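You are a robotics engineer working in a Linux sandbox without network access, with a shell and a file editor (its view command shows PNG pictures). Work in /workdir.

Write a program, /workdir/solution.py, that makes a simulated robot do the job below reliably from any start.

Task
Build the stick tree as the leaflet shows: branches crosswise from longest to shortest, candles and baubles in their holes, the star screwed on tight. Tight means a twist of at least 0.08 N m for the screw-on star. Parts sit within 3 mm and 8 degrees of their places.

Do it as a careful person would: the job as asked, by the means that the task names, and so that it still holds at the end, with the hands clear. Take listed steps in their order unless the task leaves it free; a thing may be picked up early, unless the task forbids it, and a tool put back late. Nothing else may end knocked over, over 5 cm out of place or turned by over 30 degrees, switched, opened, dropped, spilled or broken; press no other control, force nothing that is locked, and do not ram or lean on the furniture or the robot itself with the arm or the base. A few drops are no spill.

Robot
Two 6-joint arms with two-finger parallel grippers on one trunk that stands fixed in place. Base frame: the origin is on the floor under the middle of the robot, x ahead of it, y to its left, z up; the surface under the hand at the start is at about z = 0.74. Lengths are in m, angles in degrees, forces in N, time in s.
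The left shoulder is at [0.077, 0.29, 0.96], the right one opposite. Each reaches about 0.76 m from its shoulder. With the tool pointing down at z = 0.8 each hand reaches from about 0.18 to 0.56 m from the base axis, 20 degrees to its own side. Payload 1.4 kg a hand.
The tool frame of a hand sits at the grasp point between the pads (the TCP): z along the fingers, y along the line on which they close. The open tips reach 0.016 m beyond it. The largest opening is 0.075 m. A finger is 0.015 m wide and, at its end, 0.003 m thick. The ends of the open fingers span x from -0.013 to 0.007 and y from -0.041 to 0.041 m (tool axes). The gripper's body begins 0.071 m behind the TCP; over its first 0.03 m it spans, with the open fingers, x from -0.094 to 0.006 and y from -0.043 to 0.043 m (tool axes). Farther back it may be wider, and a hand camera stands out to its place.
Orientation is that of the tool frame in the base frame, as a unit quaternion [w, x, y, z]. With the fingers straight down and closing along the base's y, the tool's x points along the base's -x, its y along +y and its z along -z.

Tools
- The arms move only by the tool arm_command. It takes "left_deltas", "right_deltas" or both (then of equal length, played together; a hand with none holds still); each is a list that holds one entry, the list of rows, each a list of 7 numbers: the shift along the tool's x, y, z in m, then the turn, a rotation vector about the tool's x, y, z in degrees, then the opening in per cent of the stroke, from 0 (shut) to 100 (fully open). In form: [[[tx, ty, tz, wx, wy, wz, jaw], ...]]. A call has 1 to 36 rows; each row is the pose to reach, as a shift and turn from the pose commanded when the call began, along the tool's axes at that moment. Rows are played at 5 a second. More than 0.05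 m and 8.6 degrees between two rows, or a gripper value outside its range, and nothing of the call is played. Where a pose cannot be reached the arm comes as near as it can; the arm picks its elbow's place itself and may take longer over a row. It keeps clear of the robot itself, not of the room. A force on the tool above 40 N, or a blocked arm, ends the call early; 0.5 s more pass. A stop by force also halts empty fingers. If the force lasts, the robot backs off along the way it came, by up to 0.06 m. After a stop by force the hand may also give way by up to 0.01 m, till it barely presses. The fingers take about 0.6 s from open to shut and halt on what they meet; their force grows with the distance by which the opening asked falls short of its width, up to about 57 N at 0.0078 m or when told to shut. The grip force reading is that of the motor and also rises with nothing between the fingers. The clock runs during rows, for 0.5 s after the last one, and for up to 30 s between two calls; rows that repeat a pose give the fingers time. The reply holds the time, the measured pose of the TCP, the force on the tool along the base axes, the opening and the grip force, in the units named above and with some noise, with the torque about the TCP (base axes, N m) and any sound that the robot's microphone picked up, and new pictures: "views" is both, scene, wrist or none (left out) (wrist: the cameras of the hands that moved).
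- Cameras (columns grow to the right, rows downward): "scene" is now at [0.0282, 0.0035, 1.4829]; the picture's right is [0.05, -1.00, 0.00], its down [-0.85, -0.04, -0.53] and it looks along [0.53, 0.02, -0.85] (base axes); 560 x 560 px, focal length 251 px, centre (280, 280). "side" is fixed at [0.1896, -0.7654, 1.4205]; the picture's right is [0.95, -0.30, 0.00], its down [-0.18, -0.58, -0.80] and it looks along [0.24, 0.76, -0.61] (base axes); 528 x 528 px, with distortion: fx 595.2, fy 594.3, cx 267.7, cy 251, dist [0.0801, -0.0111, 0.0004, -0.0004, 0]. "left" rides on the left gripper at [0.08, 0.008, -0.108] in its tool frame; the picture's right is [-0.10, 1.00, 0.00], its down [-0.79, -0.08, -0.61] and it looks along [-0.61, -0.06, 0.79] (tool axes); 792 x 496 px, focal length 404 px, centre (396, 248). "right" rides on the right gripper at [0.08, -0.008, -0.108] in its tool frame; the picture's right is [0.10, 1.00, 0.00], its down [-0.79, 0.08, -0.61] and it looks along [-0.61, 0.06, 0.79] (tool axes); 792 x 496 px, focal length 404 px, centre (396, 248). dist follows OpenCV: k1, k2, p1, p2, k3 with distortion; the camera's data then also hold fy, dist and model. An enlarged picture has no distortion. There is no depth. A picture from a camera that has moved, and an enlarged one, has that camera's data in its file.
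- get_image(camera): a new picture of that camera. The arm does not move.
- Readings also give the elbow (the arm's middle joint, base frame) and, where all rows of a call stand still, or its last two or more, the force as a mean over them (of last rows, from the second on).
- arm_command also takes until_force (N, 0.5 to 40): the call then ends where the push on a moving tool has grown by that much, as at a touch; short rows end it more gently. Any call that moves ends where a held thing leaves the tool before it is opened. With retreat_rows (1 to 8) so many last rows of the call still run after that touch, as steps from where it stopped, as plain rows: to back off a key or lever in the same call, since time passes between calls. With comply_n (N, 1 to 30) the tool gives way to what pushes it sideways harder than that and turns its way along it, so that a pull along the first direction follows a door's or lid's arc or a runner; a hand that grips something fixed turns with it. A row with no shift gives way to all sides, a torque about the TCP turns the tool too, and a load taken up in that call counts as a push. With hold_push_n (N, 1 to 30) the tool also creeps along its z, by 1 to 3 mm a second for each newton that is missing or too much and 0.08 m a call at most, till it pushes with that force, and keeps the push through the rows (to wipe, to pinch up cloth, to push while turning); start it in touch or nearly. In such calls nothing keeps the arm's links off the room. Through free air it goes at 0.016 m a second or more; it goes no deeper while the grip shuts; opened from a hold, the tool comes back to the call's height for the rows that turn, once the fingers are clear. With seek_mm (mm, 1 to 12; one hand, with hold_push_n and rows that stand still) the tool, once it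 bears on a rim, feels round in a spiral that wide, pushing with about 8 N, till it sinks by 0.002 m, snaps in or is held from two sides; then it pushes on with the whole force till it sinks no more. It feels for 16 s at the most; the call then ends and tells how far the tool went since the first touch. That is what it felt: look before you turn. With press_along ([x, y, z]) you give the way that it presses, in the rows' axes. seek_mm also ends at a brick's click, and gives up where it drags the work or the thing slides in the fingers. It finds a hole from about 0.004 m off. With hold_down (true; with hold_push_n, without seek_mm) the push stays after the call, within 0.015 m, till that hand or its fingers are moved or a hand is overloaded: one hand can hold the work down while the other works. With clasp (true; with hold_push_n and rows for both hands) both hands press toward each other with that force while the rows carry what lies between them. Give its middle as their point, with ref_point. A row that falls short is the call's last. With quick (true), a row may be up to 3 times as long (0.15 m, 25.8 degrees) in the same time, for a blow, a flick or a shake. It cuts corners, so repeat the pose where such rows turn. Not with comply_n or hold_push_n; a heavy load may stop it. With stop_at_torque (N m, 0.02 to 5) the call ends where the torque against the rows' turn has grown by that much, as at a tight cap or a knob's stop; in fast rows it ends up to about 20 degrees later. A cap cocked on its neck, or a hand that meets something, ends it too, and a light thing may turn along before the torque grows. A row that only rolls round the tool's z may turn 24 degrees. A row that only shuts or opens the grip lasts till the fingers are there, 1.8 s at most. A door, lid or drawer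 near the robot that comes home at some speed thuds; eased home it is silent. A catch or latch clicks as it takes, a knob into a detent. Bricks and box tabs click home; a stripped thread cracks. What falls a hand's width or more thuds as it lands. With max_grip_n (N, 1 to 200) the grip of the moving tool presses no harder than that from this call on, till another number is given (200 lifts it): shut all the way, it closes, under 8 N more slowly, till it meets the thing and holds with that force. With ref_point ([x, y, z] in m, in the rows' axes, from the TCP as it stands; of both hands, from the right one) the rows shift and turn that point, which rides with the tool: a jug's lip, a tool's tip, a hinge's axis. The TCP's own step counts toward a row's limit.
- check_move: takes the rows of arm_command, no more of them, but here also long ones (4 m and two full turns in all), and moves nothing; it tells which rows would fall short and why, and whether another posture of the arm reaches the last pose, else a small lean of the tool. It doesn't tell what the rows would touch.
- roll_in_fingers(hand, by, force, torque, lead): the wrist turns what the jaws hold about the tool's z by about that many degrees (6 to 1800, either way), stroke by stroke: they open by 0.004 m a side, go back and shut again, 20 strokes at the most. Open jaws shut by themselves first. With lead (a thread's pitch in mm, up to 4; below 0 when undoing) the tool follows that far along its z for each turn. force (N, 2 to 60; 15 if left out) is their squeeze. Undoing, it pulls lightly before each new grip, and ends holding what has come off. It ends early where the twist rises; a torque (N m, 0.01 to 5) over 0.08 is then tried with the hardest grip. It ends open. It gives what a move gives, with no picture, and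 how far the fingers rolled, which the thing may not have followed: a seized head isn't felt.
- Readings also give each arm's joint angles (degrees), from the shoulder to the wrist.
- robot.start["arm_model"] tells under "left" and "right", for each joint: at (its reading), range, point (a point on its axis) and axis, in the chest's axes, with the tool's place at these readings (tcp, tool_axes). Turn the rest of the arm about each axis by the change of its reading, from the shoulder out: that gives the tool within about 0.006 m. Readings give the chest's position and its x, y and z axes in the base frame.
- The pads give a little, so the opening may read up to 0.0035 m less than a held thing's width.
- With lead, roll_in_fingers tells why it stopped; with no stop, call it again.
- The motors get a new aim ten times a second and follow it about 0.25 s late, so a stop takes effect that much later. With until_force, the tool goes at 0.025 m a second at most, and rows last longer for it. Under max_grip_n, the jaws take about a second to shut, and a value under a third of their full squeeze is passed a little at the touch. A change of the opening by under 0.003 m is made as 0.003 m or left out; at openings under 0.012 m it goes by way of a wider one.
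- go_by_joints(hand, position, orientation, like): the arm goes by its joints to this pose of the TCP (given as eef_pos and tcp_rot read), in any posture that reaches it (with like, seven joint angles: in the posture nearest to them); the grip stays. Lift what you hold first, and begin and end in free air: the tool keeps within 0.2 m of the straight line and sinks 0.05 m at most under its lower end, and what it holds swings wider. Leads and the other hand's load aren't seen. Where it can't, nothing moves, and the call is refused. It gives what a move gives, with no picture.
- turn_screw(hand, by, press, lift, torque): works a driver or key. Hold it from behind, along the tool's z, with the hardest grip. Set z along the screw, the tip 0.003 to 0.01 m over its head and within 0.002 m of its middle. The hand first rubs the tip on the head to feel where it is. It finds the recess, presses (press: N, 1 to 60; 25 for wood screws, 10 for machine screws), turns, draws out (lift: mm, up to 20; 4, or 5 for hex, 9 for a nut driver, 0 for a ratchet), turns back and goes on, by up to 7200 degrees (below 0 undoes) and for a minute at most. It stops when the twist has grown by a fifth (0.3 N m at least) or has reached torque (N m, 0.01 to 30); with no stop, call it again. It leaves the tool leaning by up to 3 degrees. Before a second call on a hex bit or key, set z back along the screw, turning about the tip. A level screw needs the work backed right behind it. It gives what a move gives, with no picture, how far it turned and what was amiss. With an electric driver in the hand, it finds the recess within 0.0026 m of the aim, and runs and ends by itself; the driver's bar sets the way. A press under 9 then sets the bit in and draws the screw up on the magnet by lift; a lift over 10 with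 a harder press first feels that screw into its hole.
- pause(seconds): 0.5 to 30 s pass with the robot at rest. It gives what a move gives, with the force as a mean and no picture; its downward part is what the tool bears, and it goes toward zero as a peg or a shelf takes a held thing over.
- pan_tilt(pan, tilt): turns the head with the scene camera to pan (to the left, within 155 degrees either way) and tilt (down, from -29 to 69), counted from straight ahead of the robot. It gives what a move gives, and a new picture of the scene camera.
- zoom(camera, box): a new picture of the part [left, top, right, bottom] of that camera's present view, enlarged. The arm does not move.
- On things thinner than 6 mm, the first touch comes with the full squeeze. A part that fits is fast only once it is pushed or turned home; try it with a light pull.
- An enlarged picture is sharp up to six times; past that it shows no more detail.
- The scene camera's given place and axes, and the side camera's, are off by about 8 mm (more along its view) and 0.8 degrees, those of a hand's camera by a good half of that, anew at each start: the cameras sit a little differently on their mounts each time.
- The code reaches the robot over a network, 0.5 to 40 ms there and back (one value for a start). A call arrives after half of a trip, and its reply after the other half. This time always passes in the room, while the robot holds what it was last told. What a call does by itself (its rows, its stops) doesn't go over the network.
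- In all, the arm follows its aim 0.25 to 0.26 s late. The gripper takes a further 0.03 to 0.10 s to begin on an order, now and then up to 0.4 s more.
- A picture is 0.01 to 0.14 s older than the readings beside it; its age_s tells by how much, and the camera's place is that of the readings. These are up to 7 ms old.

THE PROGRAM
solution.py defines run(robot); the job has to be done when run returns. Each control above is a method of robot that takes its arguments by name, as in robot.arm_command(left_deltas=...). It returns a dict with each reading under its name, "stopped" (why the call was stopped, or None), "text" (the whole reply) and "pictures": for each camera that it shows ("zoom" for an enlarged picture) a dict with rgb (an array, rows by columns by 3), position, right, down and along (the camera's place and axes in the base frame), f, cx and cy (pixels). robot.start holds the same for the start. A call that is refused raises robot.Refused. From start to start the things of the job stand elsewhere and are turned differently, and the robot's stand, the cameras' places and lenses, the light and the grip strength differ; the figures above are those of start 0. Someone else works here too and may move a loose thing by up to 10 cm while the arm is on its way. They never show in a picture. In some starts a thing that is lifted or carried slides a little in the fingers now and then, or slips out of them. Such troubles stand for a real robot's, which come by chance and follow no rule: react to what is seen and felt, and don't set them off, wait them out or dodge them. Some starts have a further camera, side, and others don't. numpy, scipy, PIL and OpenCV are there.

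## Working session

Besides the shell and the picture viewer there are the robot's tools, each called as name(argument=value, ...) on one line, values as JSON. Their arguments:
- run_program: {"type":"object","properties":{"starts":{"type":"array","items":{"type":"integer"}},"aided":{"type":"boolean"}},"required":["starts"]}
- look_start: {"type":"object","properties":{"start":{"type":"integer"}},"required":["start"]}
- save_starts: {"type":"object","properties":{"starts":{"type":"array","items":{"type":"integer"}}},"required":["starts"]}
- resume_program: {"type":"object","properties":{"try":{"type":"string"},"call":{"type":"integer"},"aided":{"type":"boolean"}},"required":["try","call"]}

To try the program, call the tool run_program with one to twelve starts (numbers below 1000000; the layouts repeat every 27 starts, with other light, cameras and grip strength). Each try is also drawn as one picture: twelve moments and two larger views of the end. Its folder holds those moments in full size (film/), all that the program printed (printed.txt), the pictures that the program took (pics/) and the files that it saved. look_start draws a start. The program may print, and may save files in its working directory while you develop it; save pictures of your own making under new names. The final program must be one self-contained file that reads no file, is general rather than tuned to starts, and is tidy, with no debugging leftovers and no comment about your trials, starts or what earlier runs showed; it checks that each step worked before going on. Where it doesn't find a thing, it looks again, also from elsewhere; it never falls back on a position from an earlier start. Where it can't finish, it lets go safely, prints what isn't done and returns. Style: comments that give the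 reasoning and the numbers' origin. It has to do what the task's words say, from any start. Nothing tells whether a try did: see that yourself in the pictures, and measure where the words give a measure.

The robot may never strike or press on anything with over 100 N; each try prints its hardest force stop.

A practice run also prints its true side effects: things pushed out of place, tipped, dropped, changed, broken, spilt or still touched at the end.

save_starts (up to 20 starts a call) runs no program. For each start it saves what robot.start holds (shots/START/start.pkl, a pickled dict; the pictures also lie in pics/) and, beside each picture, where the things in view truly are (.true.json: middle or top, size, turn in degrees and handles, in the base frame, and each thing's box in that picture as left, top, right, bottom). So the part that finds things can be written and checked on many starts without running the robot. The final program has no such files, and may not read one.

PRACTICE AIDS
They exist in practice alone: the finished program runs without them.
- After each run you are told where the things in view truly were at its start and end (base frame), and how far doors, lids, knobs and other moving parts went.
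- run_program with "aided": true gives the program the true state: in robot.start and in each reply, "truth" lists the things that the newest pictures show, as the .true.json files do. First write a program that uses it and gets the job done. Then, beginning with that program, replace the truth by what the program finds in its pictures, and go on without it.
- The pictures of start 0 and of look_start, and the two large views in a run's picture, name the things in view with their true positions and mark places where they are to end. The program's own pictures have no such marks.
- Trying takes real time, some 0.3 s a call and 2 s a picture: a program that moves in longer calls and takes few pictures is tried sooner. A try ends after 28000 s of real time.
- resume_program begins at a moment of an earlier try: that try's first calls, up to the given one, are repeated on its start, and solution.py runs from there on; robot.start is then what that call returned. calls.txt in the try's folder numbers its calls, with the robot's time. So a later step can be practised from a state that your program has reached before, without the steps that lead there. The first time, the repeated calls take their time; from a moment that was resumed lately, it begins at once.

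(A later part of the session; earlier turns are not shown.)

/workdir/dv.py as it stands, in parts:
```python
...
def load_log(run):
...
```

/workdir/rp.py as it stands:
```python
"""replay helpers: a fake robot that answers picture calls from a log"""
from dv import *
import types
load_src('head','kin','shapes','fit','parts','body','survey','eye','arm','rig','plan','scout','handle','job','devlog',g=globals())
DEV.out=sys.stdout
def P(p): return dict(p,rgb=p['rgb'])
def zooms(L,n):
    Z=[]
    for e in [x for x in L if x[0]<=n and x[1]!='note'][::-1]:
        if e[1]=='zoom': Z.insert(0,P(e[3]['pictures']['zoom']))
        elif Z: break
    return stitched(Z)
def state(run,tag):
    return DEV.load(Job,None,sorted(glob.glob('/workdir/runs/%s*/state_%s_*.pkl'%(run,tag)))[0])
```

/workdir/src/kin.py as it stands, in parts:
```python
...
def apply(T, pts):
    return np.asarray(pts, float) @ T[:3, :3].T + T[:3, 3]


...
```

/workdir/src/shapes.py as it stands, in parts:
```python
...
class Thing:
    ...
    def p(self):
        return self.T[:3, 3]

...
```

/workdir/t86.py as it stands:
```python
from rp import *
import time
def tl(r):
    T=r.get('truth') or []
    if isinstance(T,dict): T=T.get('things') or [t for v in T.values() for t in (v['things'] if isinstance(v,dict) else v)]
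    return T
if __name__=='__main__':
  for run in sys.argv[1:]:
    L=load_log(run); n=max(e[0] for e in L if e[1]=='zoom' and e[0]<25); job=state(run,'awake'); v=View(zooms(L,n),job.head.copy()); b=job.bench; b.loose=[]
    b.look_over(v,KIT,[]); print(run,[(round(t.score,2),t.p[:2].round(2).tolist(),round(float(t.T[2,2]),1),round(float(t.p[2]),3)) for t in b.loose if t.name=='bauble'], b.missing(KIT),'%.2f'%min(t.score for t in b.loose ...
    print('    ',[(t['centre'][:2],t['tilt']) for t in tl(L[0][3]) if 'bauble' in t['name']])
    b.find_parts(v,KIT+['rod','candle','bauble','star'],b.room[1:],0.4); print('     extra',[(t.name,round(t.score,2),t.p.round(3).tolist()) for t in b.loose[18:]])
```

View /workdir/tmp/a.png

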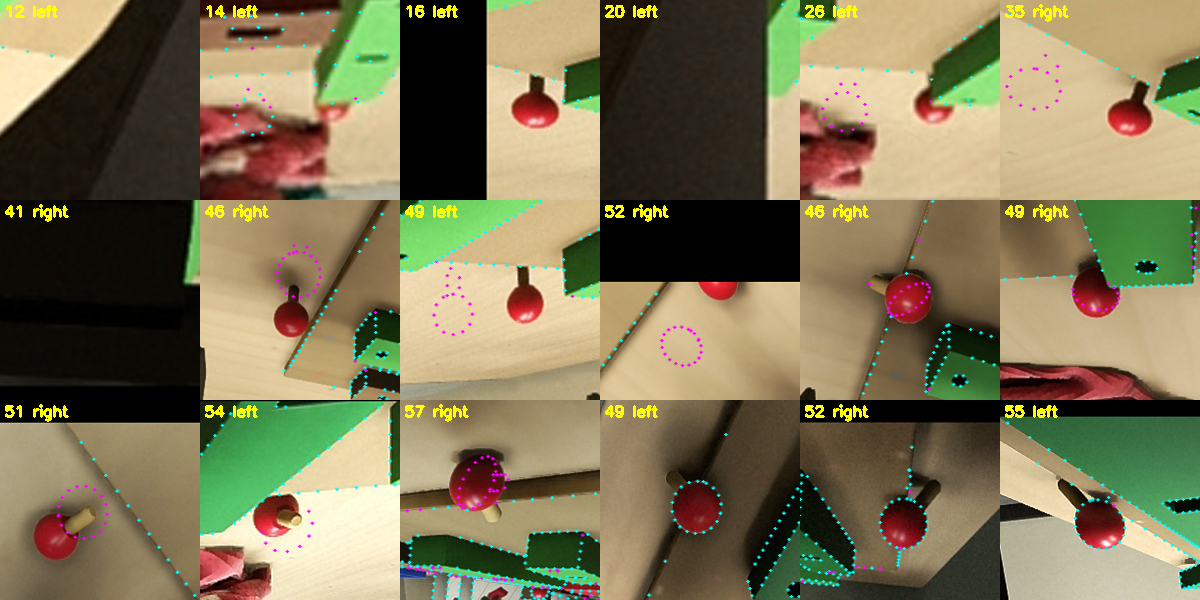

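```bash
cd /workdir && export OMP_NUM_THREADS=1; cat > t92.py <<'EOF'
from rp import *
from t86 import tl
for s in sys.argv[2:]:
    run=sys.argv[1]+'_start'+s; L=load_log(run); job=state(run,'seen'); B={}
    for e in L:
        if e[1]=='note': continue
        for t in tl(e[3]):
            if 'bauble' in t['name']: B[tuple(np.round(t['centre'][:2],2))]=t
    rod=[t for t in tl(L[0][3]) if 'rod' in t['name']][0]; off=np.array(rod['centre'][:2])-[t for t in job.bench.loose if t.name=='rod'][0].p[:2]
    out=[]
    for t in job.bench.loose:
        if t.name=='bauble':
            m=apply(t.T,(0,0,0.0156)); b=min(B.values(),key=lambda b:np.linalg.norm(b['centre'][:2]-m[:2]-off)); tilt=np.degrees(np.arccos(t.T[2,2]))
            if abs(tilt-b['tilt'])>10 or b['tilt']>10 or abs(m[2]-b['centre'][2])>0.003: out.append('%s est tilt %.0f true %.0f dz %.1f dxy %s'%(m[:2].round(2),tilt,b['tilt'],(m[2]-b['centre'][2])*1000,((m[:2]+off-b['centre'][:2])*1000).round()))
    print(s,out)
EOF
python t92.py 028 28 29 31 32 36 37 38 44 46 47 50 51; cat src/plan.py; grep -n "FOUND\|SEATED\|NUDGED\|TOUCHED\|SLID\|DRIFT" src/parts.py
```

```text
28 ['[ 0.53 -0.4 ] est tilt 75 true 0 dz -10.2 dxy [ -16. -122.]']
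29 ['[0.53 0.41] est tilt 78 true 75 dz -1.2 dxy [-4.  2.]']
31 ['[ 0.55 -0.33] est tilt 1 true 0 dz 9.4 dxy [ -57. -158.]']
32 []
36 ['[ 0.64 -0.4 ] est tilt 75 true 75 dz -0.4 dxy [-5. -1.]', '[ 0.43 -0.48] est tilt 76 true 75 dz -1.1 dxy [-208.  -82.]']
37 []
38 ['[ 0.59 -0.45] est tilt 0 true 0 dz -9.4 dxy [  34. -104.]']
44 ['[ 0.48 -0.43] est tilt 79 true 0 dz -8.8 dxy [ -50. -307.]']
46 []
47 []
50 ['[ 0.35 -0.32] est tilt 1 true 0 dz 7.6 dxy [ 180. -176.]']
51 ['[0.29 0.2 ] est tilt 9 true 35 dz -0.8 dxy [ 4. -1.]']
# ---------------------------------------------------------------- choosing how to hold a part

STAND_OFF = 0.045  # a hand comes in and leaves over this length
MEASURED = 2.0  # a hold that has been measured may be this much tighter than one that is only planned


class Hold:
    """The tool's pose T in a part's frame: turned by R, with the part's point `at` at `contact` between the pads."""

    def __init__(self, R, at, contact, width, cost):
        self.T, self.width, self.cost = pose(R, np.subtract(at, R @ contact)), width, cost


def down_to(R, at, floor, up):
    """Where `at` lies between the pads when the fingertips are 3 mm above `floor`, measured along `up`."""
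    lowest = (FINGER[:, :3] * (1, 0, 1) @ (R.T @ up) - FINGER[:, 3]).min()
    return R.T @ up * (np.dot(at, up) - floor - 0.003 + lowest)


def all_holds(name):
    """The holds for a part. Fingers that lean by some 40 degrees reach both the table and the tree, and their
    camera sees the hole, so other leans cost more; those near 90 are for setting up a part that lies."""
    if name == "rod":
        for pitch, height in itertools.product((55, 65, 75, 85, 95, 110), (0.075, 0.1, 0.125)):
            for flip in (0, 180) if pitch > 80 else (0,):
                yield Hold(tool_axes(0, pitch) @ rot_z(flip), height * UP, (-0.002, 0, 0.004 if pitch < 70 else 0.011),
                           ROD_WIDTH, abs(pitch - 55) / 30 + 10 * height)
    elif name == "candle":
        for pitch, height in itertools.product((0, 15, 30, 40, 50, 56, 62, 70, 80, 90, 110), (0.036, 0.045)):
            for flip in (0, 180) if pitch > 80 else (0,):
                deep = 0.007 if pitch < 60 and height < 0.04 else 0.012
                yield Hold(tool_axes(0, pitch) @ rot_z(flip), height * UP, (-0.002, 0, deep),
                           CANDLE_WIDTH, (abs(pitch - 40) / 25) ** 1.5 + 100 * (height - 0.036))
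    elif name == "bauble":
        middle, width, corner = BALL_CENTRE * UP, 2 * BALL_RADIUS, (0.0005, 0, 0.012)
        for pitch, roll in itertools.product((-30, -15, 0, 15, 30, 40, 50, 60, 70, 85, 100), (0, 20, -20, 40, -40)):
            cost = (abs(pitch - 40) / 35) ** 1.5 + abs(roll) / 15
            for flip in (0, 180) if pitch > 65 and not roll else (0,):
                yield Hold(tool_axes(0, pitch) @ rot_z(roll + flip), middle, (-0.0015, 0, 0.0105 if pitch < 55 else 0.0115), width, cost)
            if 15 < pitch < 70 and not roll:  # a ball that sits on a rack leaves room only for the fingertips' corners
                yield Hold(tool_axes(0, pitch), middle, corner, width, cost + 1)
        # Behind the tree the hand has to lean out sideways. Up to 42 degrees the stem passes the lower fingertip.
        for pitch, roll in itertools.product((25, 33, 40), (60, -60, 75, -75, 90, -90)):
            yield Hold(tool_axes(0, pitch) @ rot_z(roll), middle, corner, width, 2.5)
    elif name == "star":
        # It is taken across two tips. Only the level pair serves on the tree; the others are for moving it.
        for pitch, turn, flip in itertools.product((40, 50, 60, 70, 80, 90, 105, 120, 135), (0, 72, -72, 144, -144), (0, 180)):
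            about = rot([0, np.radians(turn), 0])
            R = about @ tool_axes(90, pitch) @ rot_z(flip)
            at = STAR_CENTRE * UP + about[:, 2] * STAR_OUTER * math.sin(math.pi / 10)
            up = R.T @ (0, -1, 0)
            x = -0.002 - 0.005 * up[0]  # toward the fingertip's lower corner
            z = (down_to(R, at, -STAR_THICKNESS / 2, R @ up) @ up - x * up[0]) / up[2]
            if z < 0.016:
                yield Hold(R, at, (x, 0, z), STAR_SPAN, abs(pitch - 70) / 30 + 2 * (turn != 0))
    else:
        # It is held off its middle, as the gripper's body has to pass the rod. It may lie on its side, or so
        # close to the board's edge that only its upper half can be taken.
        ways = ((0, BRANCH_WIDTH, BRANCH_HEIGHT / 2, 0), (0, BRANCH_WIDTH, BRANCH_HEIGHT / 2 - BOARD_HEIGHT + 0.001, 1.5),
                (90, BRANCH_HEIGHT, BRANCH_WIDTH / 2, 3), (-90, BRANCH_HEIGHT, BRANCH_WIDTH / 2, 3))
        offs = [off for off in (-0.06, -0.025, 0, 0.012, 0.022, 0.035, 0.05, 0.062, 0.075, 0.088) if abs(off) < SHAPES[name].length / 2 - 0.012]
        for pitch, off, (roll, width, down, cost) in itertools.product((-30, -15, 0, 15, 22, 28, 35, 42, 50), offs, ways):
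            turn = rot([np.radians(roll), 0, 0])
            R, at = turn @ tool_axes(0, pitch), np.array([-off, 0, 0])
            contact = down_to(R, at, -down, turn[:, 2]) + R.T @ (0.006 * math.sin(np.radians(pitch)), 0, 0)
            yield Hold(R, at, contact, width, cost + abs(pitch - 38) / 30 + 15 * abs(off - 0.03))


@lru_cache(maxsize=None)
def holds(name):
    """The holds in which the part stays clear of the gripper's body, cheapest first."""
    body = PALM["left"], FINGER[FINGER[:, 2] < -0.04] * (1, 0, 1, 1)
    solids = Solids([part(name, np.eye(4))])
    return sorted((h for h in all_holds(name) if solids.gap(moved_beads(h.T, np.vstack(body))) > 0.008),
                  key=lambda h: h.cost)


@lru_cache(maxsize=None)
def twins(name, seated=False):
    """The turns that leave a part as it is. A star that is being seated may face any way."""
    step = 90 if name == "rod" else 5 if name == "candle" and seated else 15 if name in ("candle", "bauble") or seated and name == "star" else 180
    return [pose(rot_z(a)) for a in range(0, 360, step)]


def way_out(tool):
    """Halfway between up and back along the fingers, and parallel to the pads."""
    way = UP - tool[:3, 2]
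    return unit(way - tool[:3, 1] * (way @ tool[:3, 1]))


def stand_off(tool, length=STAND_OFF):
    return shifted(tool, length * way_out(tool))


class Reach:
    """An arm at a spot: the part's pose T, how far each finger stands off it when open, and what that costs."""

    def __init__(self, arm, hold, spot, T, play, cost):
        self.arm, self.hold, self.T, self.play, self.cost = arm, hold, T, play, cost
        self.lift, self.swing = spot.lift, spot.swing
        self.opening = min(FULL_OPENING, hold.width + 2 * max(play, 0.0018))  # the least step of the jaws is 3 mm

    def tools(self):
        """Poses that the tool passes through there."""
        tool = self.T @ self.hold.T
        return ([stand_off(tool)] + [shifted(tool, h * UP) for h in np.arange(0, self.lift + 0.03, 0.02)] +
                [self.T @ pose(rot_z(-a)) @ self.hold.T for a in range(15, self.swing + 1, 15)])


def tightness(solids, beads, tool):
    """Below 1 where there is room: the fingertips need 1.3 mm, and what is farther from them more, up to 10 mm."""
    need = np.minimum(0.0008 + 0.035 * np.linalg.norm(beads[:, :3] - tool[:3, 3], axis=1), 0.01)
    return float((need / np.maximum(solids.gaps(beads), 1e-6)).max())


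class Spot:
    """Where a hand is to take or leave a part: at one of `poses`, held `lift` higher on the way, and turned
    there clockwise by `swing` degrees."""

    def __init__(self, name, poses, lift, solids, seated=False, swing=0):
        self.name, self.lift, self.solids, self.swing, self.known = name, lift, solids, swing, {}
        self.poses = [(T @ turn, i) for i, T in enumerate(poses) for turn in twins(name, seated)
                      if solids["left"].gap(moved_beads(shifted(T @ turn, lift * UP), SHAPES[name].beads)) > 0.001]

    def reach(self, arm, hold):
        if (arm, hold) not in self.known:
            self.known[arm, hold] = self.cheapest(arm, hold)
        return self.known[arm, hold]

    def cheapest(self, arm, hold, tightest=1.0):
        """The best way for an arm to come here with a hold and to leave again, or None. Later poses cost more."""
        options, solids, best = [], self.solids[arm.hand], None
        for T, rank in self.poses:
            tool = T @ hold.T
            qs = [arm.solve(tool) if tool[2, 2] < 0.2 else None]
            if arm.room(qs[0]) > 3:
                qs += [arm.solve(stand_off(tool)), arm.solve(shifted(tool, self.lift * UP))]
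                qs += [arm.solve(T @ pose(rot_z(-a)) @ hold.T) for a in range(30, self.swing + 1, 30)]
                room = min(map(arm.room, qs))
                # With the elbow nearly straight or the wrist bent far to a side, small moves need large turns.
                if room > 3:
                    clumsy = (28 / elbow_bend(qs[0])) ** 2 + 0.3 / math.cos(max(abs(qs[0][4]), abs(qs[-1][4]))) ** 2
                    options.append((6 / room + clumsy + 0.5 * rank, T, tool, qs))
        for cost, T, tool, qs in sorted(options, key=lambda o: o[0]):
            whole = None
            for play in (0.0006, 0.002, 0.004, 0.008):
                carried = hand_beads(arm.hand, min(FULL_OPENING, hold.width + 2 * play))
                tight = tightness(solids, moved_beads(tool, carried), tool)
                if tight > tightest or best and cost + 0.25 + 3 * max(tight, whole or 0) ** 2 > best.cost - 0.1:
                    break
                whole = whole or max(tightness(solids, arm.beads(q, carried), arm.tool(q))
                                     for q in qs + [(qs[0] + qs[1]) / 2, (qs[0] + qs[2]) / 2])
                total = cost + 0.002 / max(play, 0.001) + 3 * max(tight, whole) ** 2
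                if whole < tightest and (best is None or total < best.cost):
                    best = Reach(arm, hold, self, T, play, total)
        return best


def best_move(arms, *spots, limit=16.0):
    """The cheapest arm and hold that serve at all the spots: its cost and a Reach for each spot, or None."""
    best = None
    for hold, arm in itertools.product(holds(spots[0].name), arms):
        cost, found = hold.cost, []
        for spot in spots:
            # No spot costs less than 0.7, which saves trying most holds.
            reach = spot.reach(arm, hold) if cost + 0.7 * (len(spots) - len(found)) < limit else None
            if reach is None:
                break
            found.append(reach)
            cost += reach.cost
        if len(found) == len(spots) and cost < limit:
            best, limit = (cost, *found), cost
    return best
15:SLEEVE_WIDTH, SLEEVE_SLIDE, STAR_SEAT = 0.016, 0.0042, 0.0014  # its way over the stud to the thread; its last height over the top branch
93:FOUND = ((0.01, 0.01, 0.004), (6, 6, 10))
94:FOUND_LYING = ((0.01, 0.01, 0.0015), (3, 3, 10))
95:SEATED = ((0.001, 0.001, 0.0005), (1, 1, 2))
96:NUDGED = (0.001, 1)
97:TOUCHED = ((0.002, 0.002, 0.001), (1.5, 1.5, 2.5))  # the play in the holes lets the parts of the tree shift so far
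98:DRIFT = (0.0003, 0.3)  # added after each look, so that old pictures fade
99:FLAT_DRIFT = ((0.0003, 0.0003, 0.00001), (0.002, 0.002, 0.3))
100:SLID = ((0.002, 0.002, 0.0001), (0.02, 0.02, 1.5))  # the foot, once the tree has been touched
103:def part(name, T, doubt=FOUND):
```

```bash
cd /workdir && grep "stroke\|step" runs/027_start0/dev.txt | tail -48 | cut -c1-100 | awk '/stroke/{printf "\n%s", $0; next}{printf " |%s %s %s", $3,$5,$7}'; echo; cat sim2.py; grep -n "def shows" -A8 src/fit.py; grep -n "def pixels" -A4 src/fit.py
```

```text
[107] stroke 10 height 3.39 score 0.99 foot 0.92 95 [-1.2 -1.2] yaw -1.0 top [0.2 0. ] tq [0.07]
[113] stroke 11 height 3.25 score 0.89 foot 0.94 95 [-1.2 -1.1] yaw -1.0 top [0.6 0.1] tq [0.1]
[119] stroke 12 height 2.93 score 0.99 foot 0.94 95 [-1.2 -1.2] yaw -1.0 top [-0.1  0.1] tq [0.07]
[125] stroke 13 height 2.74 score 0.84 foot 0.94 95 [-1.2 -1.2] yaw -1.0 top [0.5 0.1] tq [0.08]
[131] stroke 14 height 2.42 score 1.00 foot 0.94 94 [-1.2 -1.2] yaw -1.0 top [0.1 0. ] tq [0.08]
[137] stroke 15 height 2.16 score 0.87 foot 0.94 95 [-1.1 -1.2] yaw -1.1 top [1.  0.2] tq [0.08]
[143] stroke 16 height 1.86 score 0.98 foot 0.94 94 [-1.2 -1.2] yaw -1.0 top [0.3 0.1] tq [0.08]
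[149] stroke 17 height 1.77 score 0.84 foot 0.91 94 [-1.2 -1.2] yaw -1.1 top [0.7 0.2] tq [0.07]
[155] stroke 18 height 1.41 score 0.97 foot 0.89 94 [-1.1 -1.3] yaw -1.1 top [0.2 0.2] tq [0.04]
[161] stroke 19 height 1.17 score 0.90 foot 0.89 94 [-1.1 -1.2] yaw -1.2 top [1.6 0.2] tq [0.06]
[167] stroke 20 height 0.95 score 0.99 foot 0.89 94 [-1.1 -1.3] yaw -1.2 top [0.7 0.2] tq [0.08]
[173] stroke 21 height 0.68 score 0.88 foot 0.89 94 [-1.  -1.1] yaw -1.2 top [1.1 0.1] tq [0.09] |79 0.1 -1.2 |69 0.07 -1.2 |59 0.11 -1.3 |49 0.05 -1.3 |39 0.08 -1.3 |29 0.07 -1.3 |19 0.06 -1.3 |9 0.09 -1.3 |0 0.09 -1.2
[197] stroke 22 height 0.43 score 0.99 foot 0.89 94 [-1.2 -1.3] yaw -1.2 top [0.2 0.2] tq [0.09] |82 0.09 -1.3 |72 0.07 -1.3 |62 0.05 -1.3 |52 0.08 -1.2 |42 0.07 -1.3 |32 0.07 -1.4 |22 0.09 -1.4 |12 0.08 -1.4 |2 0.08 -1.4 |0 0.06 -1.3
[223] stroke 23 height 0.22 score 0.86 foot 0.92 94 [-1.1 -1.3] yaw -1.4 top [1.2 0.2] tq [0.06] |78 0.08 -1.4 |68 0.06 -1.4 |58 0.06 -1.4 |48 0.1 -1.4 |38 0.08 -1.5 |28 0.07 -1.4 |18 0.03 -1.4 |8 0.15 -1.4 |5 0.17 -1.4 |2 0.13 -1.5 |0 0.17 -1.5
[251] stroke 24 height 0.11 score 0.99 foot 0.93 94 [-1.  -1.5] yaw -1.5 top [1.3 0.2] tq [0.17] |82 0.18 -4.2 |79 0.15 -4.7 |76 0.16 -5.6
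"""offline: the planning logic alone, on the saved layouts"""
from rp import *
import time, io
def layout(s,rng):
    T={}
    for c in ('scene','left','right','side'):
        try: d=json.load(open(f'shots/{s}/pics/000_{c}.true.json'))
        except: continue
        for t in d['things']: T[(t['name'],tuple(t['centre']))]=t
    T=list(T.values()); rod=[t for t in T if 'rod' in t['name']][0]
    F=pose(None,np.array([*rod['centre'][:2],0.749])-[0.125,0.075,0]); b=Bench(F); b.room.append(leaflet_card(F@{**pickle.load(open('tmp/cards.pkl','rb')),23:pose(None,(.25,.2,-.009)),25:pose(None,(.24,.2,-.009))}[s%27]))
    b.loose.append(part('rod',b.fixed[0].T.copy()))
    for i in (0,1,6,7): b.loose.append(part('candle',b.rack_holes()[i][1]))
    for t in T:
        c=np.array(t['centre'])
        if 'branch' in t['name']:
            k=int(np.argmin(abs(np.array(BRANCH_LENGTHS)-t['size'][0]))); R=rot_z(t['yaw'])
            if t['tilt']>1: R=max((R@rot(np.radians(t['tilt'])*np.array([np.cos(a),np.sin(a),0])) for a in np.radians(np.arange(0,360,3))),key=lambda R:Solids([b.fixed[3],b.room[0]]).gap(moved_beads(pose(R,c),SHAPES['branch %d'%(k+1)].beads)))
            b.loose.append(part('branch %d'%(k+1),pose(R,c)))
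        if 'bauble' in t['name']:
            R,h=resting('bauble') if t['tilt']>30 else (np.eye(3),0)
            R=rot_z(rng.uniform(0,360))@R; p=c-R[:,2]*0.0155; p[2]=b.floor(c)+h
            b.loose.append(part('bauble',pose(R,p)))
    for name in b.missing(KIT): b.loose.append(scatter(b,name,rng,name=='bauble'))
    return b
def scatter(b,name,rng,stand=False,near=None):
    while True:
        R,h=(np.eye(3),0) if stand else resting(name)
        R=rot_z(rng.uniform(0,360))@R
        p=b.frame[:3,3]+(rng.uniform(-.17,.18),rng.uniform(-.4,.4),0) if near is None else near+(*rng.uniform(-.07,.07,2),0)
        p[2]=b.floor(p)+h
        t=part(name,pose(R,p-R@SHAPES[name].bounds[0]*(1,1,0))); B=moved_beads(t.T,t.shape.beads)
        if len({b.floor(x) for x in B[:,:3]})==1 and 0.23<p[0]<0.58 and Solids([x for x in b.things() if x.name!='board']).gap(B)>0.01: return t
class Dry(Job):
    def __init__(s,start,bench):
        s.robot=types.SimpleNamespace(start=start,Refused=KeyError); Job.__init__(s,s.robot); s.bench=bench; s.notes=[]
    def pick(s,thing,reach):
        s.bench.loose.remove(thing); reach.arm.held=thing; reach.arm.grip=inv(reach.hold.T); reach.arm.opening=reach.hold.width-0.001
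    def put_down(s,arm,T,rack):
        t=arm.held; r=s.resting_spot(t,T,rack).cheapest(arm,s.present_hold(arm),MEASURED); assert r
        arm.held=None; t.T=r.T if not rack else pose(r.T[:3,:3],T[:3,3]); t.T=pose(t.T[:3,:3],T[:3,3]); s.bench.loose.append(t); s.notes.append('mv:'+t.name.replace('branch ','b')+('R' if rack else ''))
    def fill(s,seats):
        arm,seat=s.fetch(seats); r=s.spot_of(seat,s.solids()).cheapest(arm,s.present_hold(arm),MEASURED); assert r
        if r.cost>4: s.notes.append('%d:%.0f'%(s.seats.index(seat),r.cost))
        t,arm.held=arm.held,None; s.take_in(seat,t,seat.pose(s.bench.foot))
def dry(s,seed,mess=0):
    rng=np.random.default_rng(seed); job=Dry(pickle.load(open(f'shots/{s}/start.pkl','rb')),layout(s,rng)); t0=time.time(); worst=0
    try:
        while job.empty_seats():
            t1=time.time(); name=job.empty_seats()[0].name
            if rng.random()<mess and name!='rod':
                t=[t for t in job.bench.loose if t.name==name][0]; job.bench.loose.remove(t)
                job.bench.loose.append(scatter(job.bench,name,rng,near=t.p.copy())); job.notes.append('!'+name.replace('branch ','b'))
            job.make_room(); job.fill(job.empty_seats(name)); worst=max(worst,time.time()-t1)
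        res='ok'
    except Trouble as t:
        res='FAIL %s %s'%(t,[(x.p-job.bench.foot.p).round(3).tolist()+[round(heading(x.T[:,2] if x.T[2,2]<.8 else x.T[:,0]))] for x in job.bench.loose if x.name==name]); pickle.dump((s,job.bench.frame,[(x.name,x.T) for x in job.bench.loose],[x.thing is not None for x in job.seats]),open('tmp/fail_%d_%d.pkl'%(s,seed),'wb'))
    print(s,job.bench.foot.p[:2].round(2),res,' '.join(job.notes),'%.0f s (%.0f)'%(time.time()-t0,worst),flush=True)
if __name__=='__main__':
    DEV.out=io.StringIO()
    for s in eval(sys.argv[1]): dry(s,s+int(sys.argv[2]),float(sys.argv[3]))
def failed(s,seed):
    s,frame,loose,filled=pickle.load(open('tmp/fail_%d_%d.pkl'%(s,seed),'rb'))
    job=Dry(pickle.load(open(f'shots/{s}/start.pkl','rb')),Bench(frame)); job.bench.loose=[part(n,T) for n,T in loose]
    for seat,f in zip(job.seats,filled):
        if f: job.take_in(seat,part(seat.name,seat.pose(job.bench.foot)),seat.pose(job.bench.foot))
    return job
def desc(tool):
    z=tool[:3,2]; return 'az%4.0f p%3.0f ytilt%3.0f'%(wrap(heading(tool[:3,1])-90),np.degrees(np.arccos(-z[2]))*(-1 if tool[2,0]>0.01 else 1),np.degrees(np.arcsin(tool[2,1])))
def why(job,spot,n=6):
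    """least tight options, with the bead that is tightest"""
    R=[]
    for hold in holds(spot.name):
        for arm in job.arms.values():
            for T,rank in spot.poses:
                tool=T@hold.T
                if tool[2,2]>0.2: continue
                qs=[arm.solve(x) for x in (tool,stand_off(tool),shifted(tool,spot.lift*UP))]; room=min(map(arm.room,qs))
                if room<-2: continue
                carried=hand_beads(arm.hand,hold.width+0.0012); worst=None
                    B=arm.beads(q,carried); t=arm.tool(q); need=np.minimum(0.0008+0.035*np.linalg.norm(B[:,:3]-t[:3,3],axis=1),0.01); g=spot.solids[arm.hand].gaps(B); i=np.argmin(g/need)
                    if worst is None or g[i]/need[i]<worst[0]: worst=(g[i]/need[i],k,g[i],(apply(inv(t),B[i,:3])*1000).round(),B[i,:3].round(3))
                R.append((min(worst[0],room/6),arm.hand,desc(tool),'room %.0f'%room,'hc %.1f rank %d'%(hold.cost,rank),(hold.T[:3,3]*1000).round(),'g/need %.2f at%d gap %.4f'%worst[:3],worst[3],worst[4],np.degrees(qs[int(np.argmin([arm.room(q) for q in qs]))]).round()))
    for r in sorted(R,key=lambda r:-r[0])[:n]: print('  ',*r[1:])
64:    def shows(self, thing):
65-        """Whether any of a thing may be in the picture."""
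66-        centre, radius = thing.shape.bounds
67-        uv, depth = self.project(apply(thing.T, centre))
68-        margin = radius * self.f * 1.5 / depth
69-        return bool(((uv > -margin) & (uv < self.size + margin)).all())
70-
71-    def colours(self, uv):
72-        flat = uv.reshape(len(uv), -1, 2).astype(np.float32)
50:    def pixels(self, length, at):
51-        return int(min(150, length * self.f / max(0.05, np.linalg.norm(at - self.camera.p))))
52-
53-    def ray(self, uv):
54-        xy = (np.asarray(uv, float) - self.centre) / self.f
```

```bash
cd /workdir && export OMP_NUM_THREADS=1; ls -d runs/02[0-3]*; cat > t93.py <<'EOF'
from dv import *
L=load_log(sys.argv[1]); lo=int(sys.argv[2]); hi=int(sys.argv[3])
for e in L:
    if e[1]=='arm_command' and lo<=e[0]<=hi:
        h=[k for k in e[2] if 'deltas' in k][0].split('_')[0]; r=e[3]; rows=np.array(e[2][h+'_deltas'][0])
        print(e[0],len(rows),'rot%3.0f jaw%3.0f'%(np.linalg.norm(rows[-1,3:6]),rows[-1,6]),'F',r[h+'_ft_force'],'tq',r[h+'_wrist_torque'],'z',r[h+'_eef_pos'][2],'w',r[h+'_gripper_width'],r[h+'_finger_force'])
EOF
python t93.py 027_start0 196 204;python t93.py 027_start0 222 262; python t93.py 022 0 1000 | tail -14
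```

```text
runs/020_start18
runs/021_start18
runs/022_start18
runs/023_start0
runs/023_start12
runs/023_start18
runs/023_start9
198 3 rot  0 jaw  0 F [-1.8, 4.9, 0.1] tq [-0.02, -0.02, -0.05] z 1.0217 w 0.0542 9.8
200 4 rot 12 jaw  0 F [1.2, -4.1, 1.7] tq [0.09, 0.02, 0.09] z 1.0243 w 0.0542 9.3
202 4 rot 10 jaw  0 F [2.4, -2.4, 1.7] tq [0.07, 0.06, 0.07] z 1.0256 w 0.0542 9.2
204 4 rot 10 jaw  0 F [2.9, -2.3, 1.8] tq [0.05, 0.08, 0.05] z 1.0266 w 0.0542 8.9
224 3 rot  0 jaw  0 F [-2.4, 3.7, -0.9] tq [0.01, 0.01, -0.03] z 1.0206 w 0.0119 21.0
226 4 rot 12 jaw  0 F [2.1, -5.1, 1.8] tq [0.06, 0.03, 0.08] z 1.0233 w 0.0119 20.4
228 4 rot 10 jaw  0 F [2.3, -3.7, 2.2] tq [0.05, 0.09, 0.06] z 1.0246 w 0.0119 20.9
230 4 rot 10 jaw  0 F [2.8, -3.0, 0.3] tq [0.04, 0.04, 0.06] z 1.0255 w 0.0119 21.1
232 4 rot 10 jaw  0 F [3.2, -3.4, 1.7] tq [0.05, 0.09, 0.1] z 1.0262 w 0.0119 21.4
234 4 rot 10 jaw  0 F [-4.6, 0.8, 0.5] tq [-0.02, -0.03, 0.08] z 1.0252 w 0.0119 21.1
236 4 rot 10 jaw  0 F [-4.4, 1.8, -0.9] tq [-0.02, -0.01, 0.07] z 1.025 w 0.0119 21.1
238 4 rot 10 jaw  0 F [-4.3, 1.2, -0.1] tq [-0.11, -0.06, 0.03] z 1.0245 w 0.0119 21.1
240 4 rot 10 jaw  0 F [-5.7, 1.4, -0.4] tq [0.04, 0.02, 0.15] z 1.0236 w 0.0119 20.8
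242 3 rot  3 jaw  0 F [-4.4, 0.6, 0.3] tq [-0.04, 0.0, 0.17] z 1.0234 w 0.0119 20.7
244 3 rot  3 jaw  0 F [-5.0, 0.8, 0.5] tq [-0.08, -0.04, 0.13] z 1.0233 w 0.0119 21.2
246 3 rot  2 jaw  0 F [-5.1, 1.7, 0.8] tq [-0.11, -0.02, 0.17] z 1.0231 w 0.0119 20.4
248 3 rot  0 jaw100 F [-4.9, 0.6, -2.1] tq [0.03, -0.01, 0.03] z 1.0226 w 0.0749 0.2
249 21 rot 93 jaw100 F [-2.4, 5.2, -2.4] tq [-0.05, -0.03, -0.07] z 1.0202 w 0.0749 0.1
252 3 rot  0 jaw  0 F [-1.4, 4.4, -0.1] tq [-0.03, -0.03, -0.04] z 1.0207 w 0.0546 9.5
254 4 rot 12 jaw  0 F [2.4, -3.3, 1.8] tq [-0.04, 0.09, 0.18] z 1.0232 w 0.0546 9.3
256 3 rot  3 jaw  0 F [1.8, -3.3, 1.5] tq [-0.03, 0.01, 0.15] z 1.0238 w 0.0546 9.5
258 3 rot  3 jaw  0 F [1.4, -3.1, 1.7] tq [-0.01, 0.03, 0.16] z 1.0244 w 0.0546 9.2
260 3 rot  0 jaw100 F [2.2, -2.4, 1.2] tq [0.01, 0.04, 0.04] z 1.0238 w 0.0749 0.0
261 8 rot  1 jaw100 F [0.5, 1.2, -2.7] tq [-0.02, 0.02, -0.04] z 1.0615 w 0.0749 0.1
262 25 rot 61 jaw100 F [2.4, -0.3, 1.6] tq [0.07, -0.02, 0.02] z 1.0003 w 0.0749 0.1
166 21 rot 92 jaw  0 F [-3.1, -4.9, -0.1] tq [0.0, -0.02, 0.25] z 1.019 w 0.0126 7.9
167 3 rot  0 jaw100 F [-1.7, -2.9, -0.3] tq [0.04, 0.0, 0.03] z 1.0189 w 0.075 0.1
169 22 rot 98 jaw100 F [-5.7, -0.4, -2.8] tq [-0.04, -0.05, -0.07] z 1.0199 w 0.075 0.1
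171 3 rot  0 jaw  0 F [-4.6, 0.0, 0.3] tq [0.0, -0.01, -0.06] z 1.02 w 0.0546 10.9
172 23 rot 98 jaw  0 F [-2.5, -4.1, 0.1] tq [0.06, 0.03, 0.21] z 1.0183 w 0.0546 11.1
173 3 rot  0 jaw100 F [-3.5, -3.6, -2.3] tq [0.04, 0.01, 0.05] z 1.0194 w 0.075 0.1
175 22 rot 95 jaw100 F [-5.0, -0.8, -1.4] tq [0.0, -0.02, -0.05] z 1.0215 w 0.075 0.1
177 3 rot  0 jaw  0 F [-4.9, 0.1, -0.2] tq [0.01, -0.04, 0.03] z 1.0221 w 0.0117 17.8
178 22 rot 95 jaw  0 F [-5.9, -0.5, -1.6] tq [0.09, -0.05, 0.0] z 1.0231 w 0.0117 18.3
179 3 rot  0 jaw100 F [-3.6, -0.6, -0.9] tq [-0.02, -0.02, -0.07] z 1.024 w 0.075 0.0
181 5 rot  1 jaw100 F [-5.1, -0.8, -2.4] tq [0.04, -0.03, 0.02] z 1.0223 w 0.075 0.1
183 3 rot  0 jaw  0 F [-5.5, -2.0, 0.9] tq [0.03, -0.03, 0.03] z 1.0237 w 0.0117 10.6
184 22 rot 88 jaw  0 F [-1.7, -4.7, -0.4] tq [-0.06, -0.01, 0.22] z 1.0216 w 0.0119 11.1
185 3 rot  0 jaw100 F [-3.7, -4.3, -2.5] tq [0.04, -0.02, 0.05] z 1.0178 w 0.075 0.0
```

```bash
cd /workdir && cat src/arm.py; grep -n "def jacobian" -A12 src/kin.py
```

```text
# ---------------------------------------------------------------- where an arm truly is

# The readings miss the true hand by degrees. Pictures of known things show that this model leaves about
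# 0.4 mm: its terms, with the mean and spread that they have before the first picture.
OFFSET, SAG, LASH, LOCAL, BASE, MOUNT, FRAME = (slice(6 * i, 6 * i + 6) for i in range(7))
MODEL_MEAN = np.concatenate([
    np.radians([0, 0.25, -0.1, 0, 0, 0]),                      # zero of each joint
    np.radians([0, 0.04, 0.02, 0.38, 1.0, 0.3]),               # its give for each N m of weight
    np.radians([-0.17, -0.06, -0.02, -0.04, -0.07, -0.06]),    # half its backlash
    np.zeros(6),                                               # what holds only near the present posture
    [0, 0, -0.0015], np.radians([0, -0.8, 0]),                 # a shift and tilt about the shoulder that the joints share
    [0.0001, -0.0006, -0.0007], np.radians([-0.14, 0, 0]),     # the camera on the hand, beyond its fit to the fingers
    np.zeros(6)])                                              # the robot against the table, as the head's camera has that
MODEL_SPREAD = np.concatenate([
    np.radians([1.0, 0.6, 0.7, 2.2, 2.0, 2.5]), np.radians([0.001, 0.03, 0.06, 0.12, 0.5, 0.3]),
    np.radians([0.02, 0.02, 0.02, 0.02, 0.03, 0.02]), np.radians([0.05, 0.04, 0.04, 0.06, 0.07, 0.07]),
    [0.002, 0.0025, 0.0025], np.radians([0.2, 0.3, 0.3]), [0.0004] * 3, np.radians([0.12] * 3),
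    [0.011, 0.011, 0.001], np.radians([0.02, 0.02, 0.9])])
MODEL_TIES = np.eye(42)  # that shift and tilt make up for a part of the joints' wrong zeros
MODEL_TIES[BASE, OFFSET][(0, 2, 5, 5), (3, 3, 0, 4)] = 0.235, -0.057, -1, -0.25
MODEL_DOUBT = MODEL_TIES * MODEL_SPREAD ** 2 @ MODEL_TIES.T
MOST_SHARE = np.radians(8.5)  # no joint takes more of them, which tells where the elbow is nearly straight
# A joint comes to rest behind its command. The terms of that lag in degrees, as fitted to some hundred moves,
# and their spread from one robot to the next.
LAG_MEAN, LAG_SPREAD = np.radians([
    ([0.34, 0.26, 0.84, 0.49, 0.49, 0.54], [0.08, 0.15, 0.15, 0.1, 0.1, 0.1]),      # friction
    ([0, 0.096, 0, 0.45, 1.3, 0], [0.001, 0.015, 0.02, 0.1, 0.3, 0.001]),           # more of it for each N m of weight
    ([0, 0.03, 0.08, 0.055, 0.1, 0.06], [0.01, 0.02, 0.03, 0.03, 0.03, 0.03]),      # and for each degree of the last row
    ([0, -0.1, 0.49, 0, 0, 0], [0.03, 0.1, 0.15, 0.08, 0.05, 0.05]),                # a bias
    ([0, 0, 0.057, 0, -0.2, 0], [0.001, 0.015, 0.03, 0.1, 0.2, 0.001]),             # more of it for each N m
    ([0] * 6, [0.08, 0.12, 0.15, 0.12, 0.1, 0.1]),                                  # what holds only here, going up
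    ([0] * 6, [0.08, 0.12, 0.15, 0.12, 0.1, 0.1]),                                  # and going down
]).transpose(1, 0, 2).reshape(2, -1)
NEARBY = slice(30, 42)
SCATTER = np.array([0.0007] * 3 + [0.0014] * 3)  # m and radians by which the same command lands differently each time
STIFFNESS = np.array([80, 80, 80, 10, 10, 10])  # N m for each radian that a joint lies behind its command
DENSITY = 550  # of wood, for the weight of what is held


def read_pose(reply, hand):
    w, x, y, z = reply[hand + "_tcp_rot"]
    return pose(Rotation.from_quat([x, y, z, w]).as_matrix(), reply[hand + "_eef_pos"])


def nearest_angles(hand, T, q):
    """Joint angles that suit both a pose, read to 0.05 mm and 0.04 degrees, and angles read to 0.03 degrees."""
    weight = np.array([10, 10, 10, 0.7, 0.7, 0.7])
    A = jacobian(hand, q) * weight[:, None]
    return q + np.linalg.solve(A.T @ A + np.eye(6), A.T @ (weight * difference(T, forward(hand, q))))


def read_angles(reply, hand):
    a = reply[hand + "_joint angles"]  # of seven joints; the third is not there
    q = (-SIDE[hand] * a[0], a[1], 90 - a[3], a[4] - 90, SIDE[hand] * (a[5] - 90), SIDE[hand] * a[6])
    return nearest_angles(hand, read_pose(reply, hand), np.radians(q))


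def weight_on_joints(hand, q):
    """The torque (N m) of the links' rough weights about each joint."""
    T, points, axes = chain(hand, q)
    torque = np.zeros(6)
    for mass, centre, joints in ((1.0, (points[1] + points[2]) / 2, 2), (1.6, 0.45 * points[2] + 0.55 * points[3], 3),
                                 (0.5, points[4], 4), (0.8, apply(T, (-0.04, 0, -0.11)), 6)):
        lever = centre - points[:joints]
        torque[:joints] += 9.81 * mass * (lever[:, 0] * axes[:joints, 1] - lever[:, 1] * axes[:joints, 0])
    return torque


def spread_at(point):
    """Turns a shift and a turn about the origin into the shift at `point` and that turn."""
    M = np.eye(6)
    M[:3, 3:] = cross(np.eye(3), point).T
    return M


class Arm:
    """One arm: its motors' angles, and the model that tells from them where the hand truly is."""

    def __init__(self, hand, start):
        self.hand = hand
        self.read = read_angles(start, hand)
        self.aim, self.adrift = self.read.copy(), True  # the commanded angles, and whether they are only roughly known
        self.lash = np.zeros(6)  # -1 to 1: the side of its backlash at which each joint lies
        self.lag, self.lag_doubt = LAG_MEAN.copy(), np.diag(LAG_SPREAD ** 2)
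        self.opening = self.jaw = FULL_OPENING  # as measured and as commanded
        self.camera_mount = self.told_mount = inv(read_pose(start, hand)) @ told_pose(start["pictures"][hand])
        self.model, self.doubt = MODEL_MEAN.copy(), MODEL_DOUBT
        self.shoulder = np.array([SHOULDER_X, SIDE[hand] * SHOULDER_Y, SHOULDER_Z])
        self.body_margin = 0.010  # the robot asks for 5 mm, and the commands lead the arm
        self.held = self.grip = None  # a part in the fingers, and its pose in the tool's frame
        self.adopt()

    def adopt(self):
        frame, mount = self.model[FRAME], self.model[MOUNT]
        self.base = shifted(turned(np.eye(4), frame[3:], self.shoulder), frame[:3])
        self.from_base = inv(self.base)
        self.mount = self.camera_mount @ pose(rot(mount[3:]), mount[:3])

    def shares(self, read):
        """Each joint's share of the model's BASE terms, and its change with them."""
        J = jacobian(self.hand, read)
        rates = np.linalg.solve(J.T @ J + 0.005 ** 2 * np.eye(6), J.T @ spread_at(forward(self.hand, read)[:3, 3] - self.shoulder))
        shares = rates @ self.model[BASE]
        most = abs(shares).argmax()
        if abs(shares[most]) < MOST_SHARE:
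            return shares, rates
        scale = MOST_SHARE / abs(shares[most])
        return scale * shares, scale * (rates - np.outer(shares, rates[most]) / shares[most])

    def error(self, read, lash=0.0):
        return (self.model[OFFSET] + self.model[SAG] * weight_on_joints(self.hand, read) + self.model[LASH] * lash
                + self.model[LOCAL] + self.shares(read)[0])

    @property
    def q(self):
        """The true joint angles; all plans are made in these."""
        return self.read + self.error(self.read, self.lash)

    def motors(self, q, rounds=5):
        read = q - self.model[OFFSET]
        for _ in range(rounds):
            read = q - self.error(read)
        return read

    def lag_terms(self, going, q, step):
        weight, speed = weight_on_joints(self.hand, q), np.minimum(np.degrees(abs(step)), 3)
        terms = going, going * abs(weight), going * speed, 1, weight, going > 0, going < 0
        return np.hstack([np.diag(term * np.ones(6)) for term in terms])

    def lead(self, going, q, step=0.0):
        """How far the command has to lead each joint to move it down (-1) or up (1), or to let it rest (0)."""
        lead = self.lag_terms(going, q, step) @ self.lag
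        if self.held:
            T, points, axes = chain(self.hand, q)
            centre = apply(T @ self.grip, self.held.shape.bounds[0])
            lead += 9.81 * DENSITY * self.held.shape.volume * cross(axes, centre - points)[:, 2] / STIFFNESS
        return lead

    def scatter(self, q):
        """The covariance with which the joints' commands land."""
        spread = np.linalg.pinv(jacobian(self.hand, q), 0.01) * SCATTER
        return spread @ spread.T + np.radians(0.05) ** 2 * np.eye(6)

    def learn_lag(self, going, way, step):
        """A Kalman step from where the joints came to rest after a way through free air, `way` radians long."""
        keep = np.ones(len(self.lag))
        keep[NEARBY] = math.exp(-0.03 - way)
        self.lag *= keep
        self.lag_doubt = np.outer(keep, keep) * self.lag_doubt + np.diag((1 - keep ** 2) * LAG_SPREAD ** 2)
        q, moving = self.read, going != 0
        H = self.lag_terms(going, q, step)[moving]
        news = (self.aim - self.read - self.lead(going, q, step))[moving]
        spread = H @ self.lag_doubt @ H.T + self.scatter(q)[np.ix_(moving, moving)]
        if news @ np.linalg.solve(spread, news) < 40:  # else the hand has met something
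            gain = self.lag_doubt @ H.T @ np.linalg.inv(spread)
            self.lag, self.lag_doubt = self.lag + gain @ news, self.lag_doubt - gain @ H @ self.lag_doubt

    def tool(self, q=None):
        return self.base @ forward(self.hand, self.q if q is None else q)

    def solve(self, T):
        return inverse(self.hand, self.from_base @ T)

    def solve_near(self, T, point=(0, 0, 0)):
        """At the end of the arm's reach the tool leans about one of its points; each degree gains up to 3 mm."""
        axis = unit(cross(T[:3, 2], T[:3, 3] - self.shoulder))
        for lean in np.radians(np.arange(0, 4.1, 0.5)):
            q = self.solve(turned(T, lean * axis, apply(T, point)))
            if q is not None and min(elbow_bend(q), elbow_bend(self.motors(q, 1))) > 15:
                break
        return q

    def room(self, q):
        """Degrees left to the nearest joint limit, or millimetres to where the robot would stop for its own body."""
        if q is None:
            return -90.0
        room = room_in_joints(q - self.model[OFFSET])
        if room > -5 and (room < 15 or forward(self.hand, q)[0, 3] < BODY_CORNER[0] + 0.22):
            read = self.motors(q, 1)
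            beads = moved_beads(forward(self.hand, read), hand_beads(self.hand, 0.045))
            room = min(room_in_joints(read), elbow_bend(q) - 12, 1000 * (gap_to_body(beads) - self.body_margin))
        return room

    def carried(self, opening=None, held=True):
        """The beads of the hand, and of what it holds, in the tool's frame."""
        beads = hand_beads(self.hand, self.opening if opening is None else opening)
        return np.vstack([beads, moved_beads(self.grip, self.held.shape.beads)]) if held and self.held else beads

    def beads(self, q=None, carried=None):
        return moved_beads(self.base, arm_beads(self.hand, self.q if q is None else q,
                                                self.carried() if carried is None else carried))

    def moved(self, path, read):
        """Follow the backlash along the way that the motors went, and let the local terms fade."""
        for a, b in zip([self.read] + path, path + [read]):
            self.lash = np.clip(self.lash - (b - a) / np.minimum(self.model[LASH], -2e-4), -1, 1)
        keep = np.ones(len(self.model))
        keep[LOCAL] = math.exp(-0.03 * bool(path) - 3 * abs(read - self.read).max())
        self.read, self.model, self.doubt = read, keep * self.model, np.outer(keep, keep) * self.doubt
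        loose = 0.05 * self.shares(read)[0]
        self.doubt[LOCAL, LOCAL] += (1 - keep.min() ** 2) * (MODEL_DOUBT[LOCAL, LOCAL] + np.outer(loose, loose))

    def camera_terms(self):
        """The camera's pose, its change with the model's terms, and the spread that the model leaves."""
        q = self.q
        tool = self.tool(q)
        T = tool @ self.mount
        joints = spread_at(T[:3, 3] - tool[:3, 3]) @ jacobian(self.hand, q)
        H = np.hstack([joints, joints * weight_on_joints(self.hand, self.read), joints * self.lash, joints,
                       joints @ self.shares(self.read)[1], np.kron(np.eye(2), T[:3, :3]), spread_at(T[:3, 3] - self.shoulder)])
        return T, H, 3e-4 ** 2 * joints @ joints.T + np.diag([1e-4 ** 2] * 3 + [2e-4 ** 2] * 3)

    def camera(self):
        T, H, rest = self.camera_terms()
        return Thing(None, T, H @ self.doubt @ H.T + rest, self.hand)

    @property
    def unsure(self):
        """How far (m) a point near the hand may be from where the model has it."""
        return math.sqrt(np.diag(self.camera().doubt) @ np.repeat((1, 0.2 ** 2), 3))

    def learn(self, camera):
        """A Kalman step from a fitted camera. The fit began with this model's doubt, which is taken out again."""
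        T, H, rest = self.camera_terms()
        before = H @ self.doubt @ H.T + rest
        gain = self.doubt @ H.T @ np.linalg.inv(before)
        self.model = self.model + gain @ difference(camera.T, T)
        self.doubt = self.doubt - gain @ (before - camera.covariance) @ gain.T
        self.adopt()
164:def jacobian(hand, q):
165-    """Shift (rows 0-2) and turn (rows 3-5) of the tool in base axes for each joint."""
166-    T, points, axes = chain(hand, q)
167-    return np.vstack([cross(axes, T[:3, 3] - points).T, axes.T])
```

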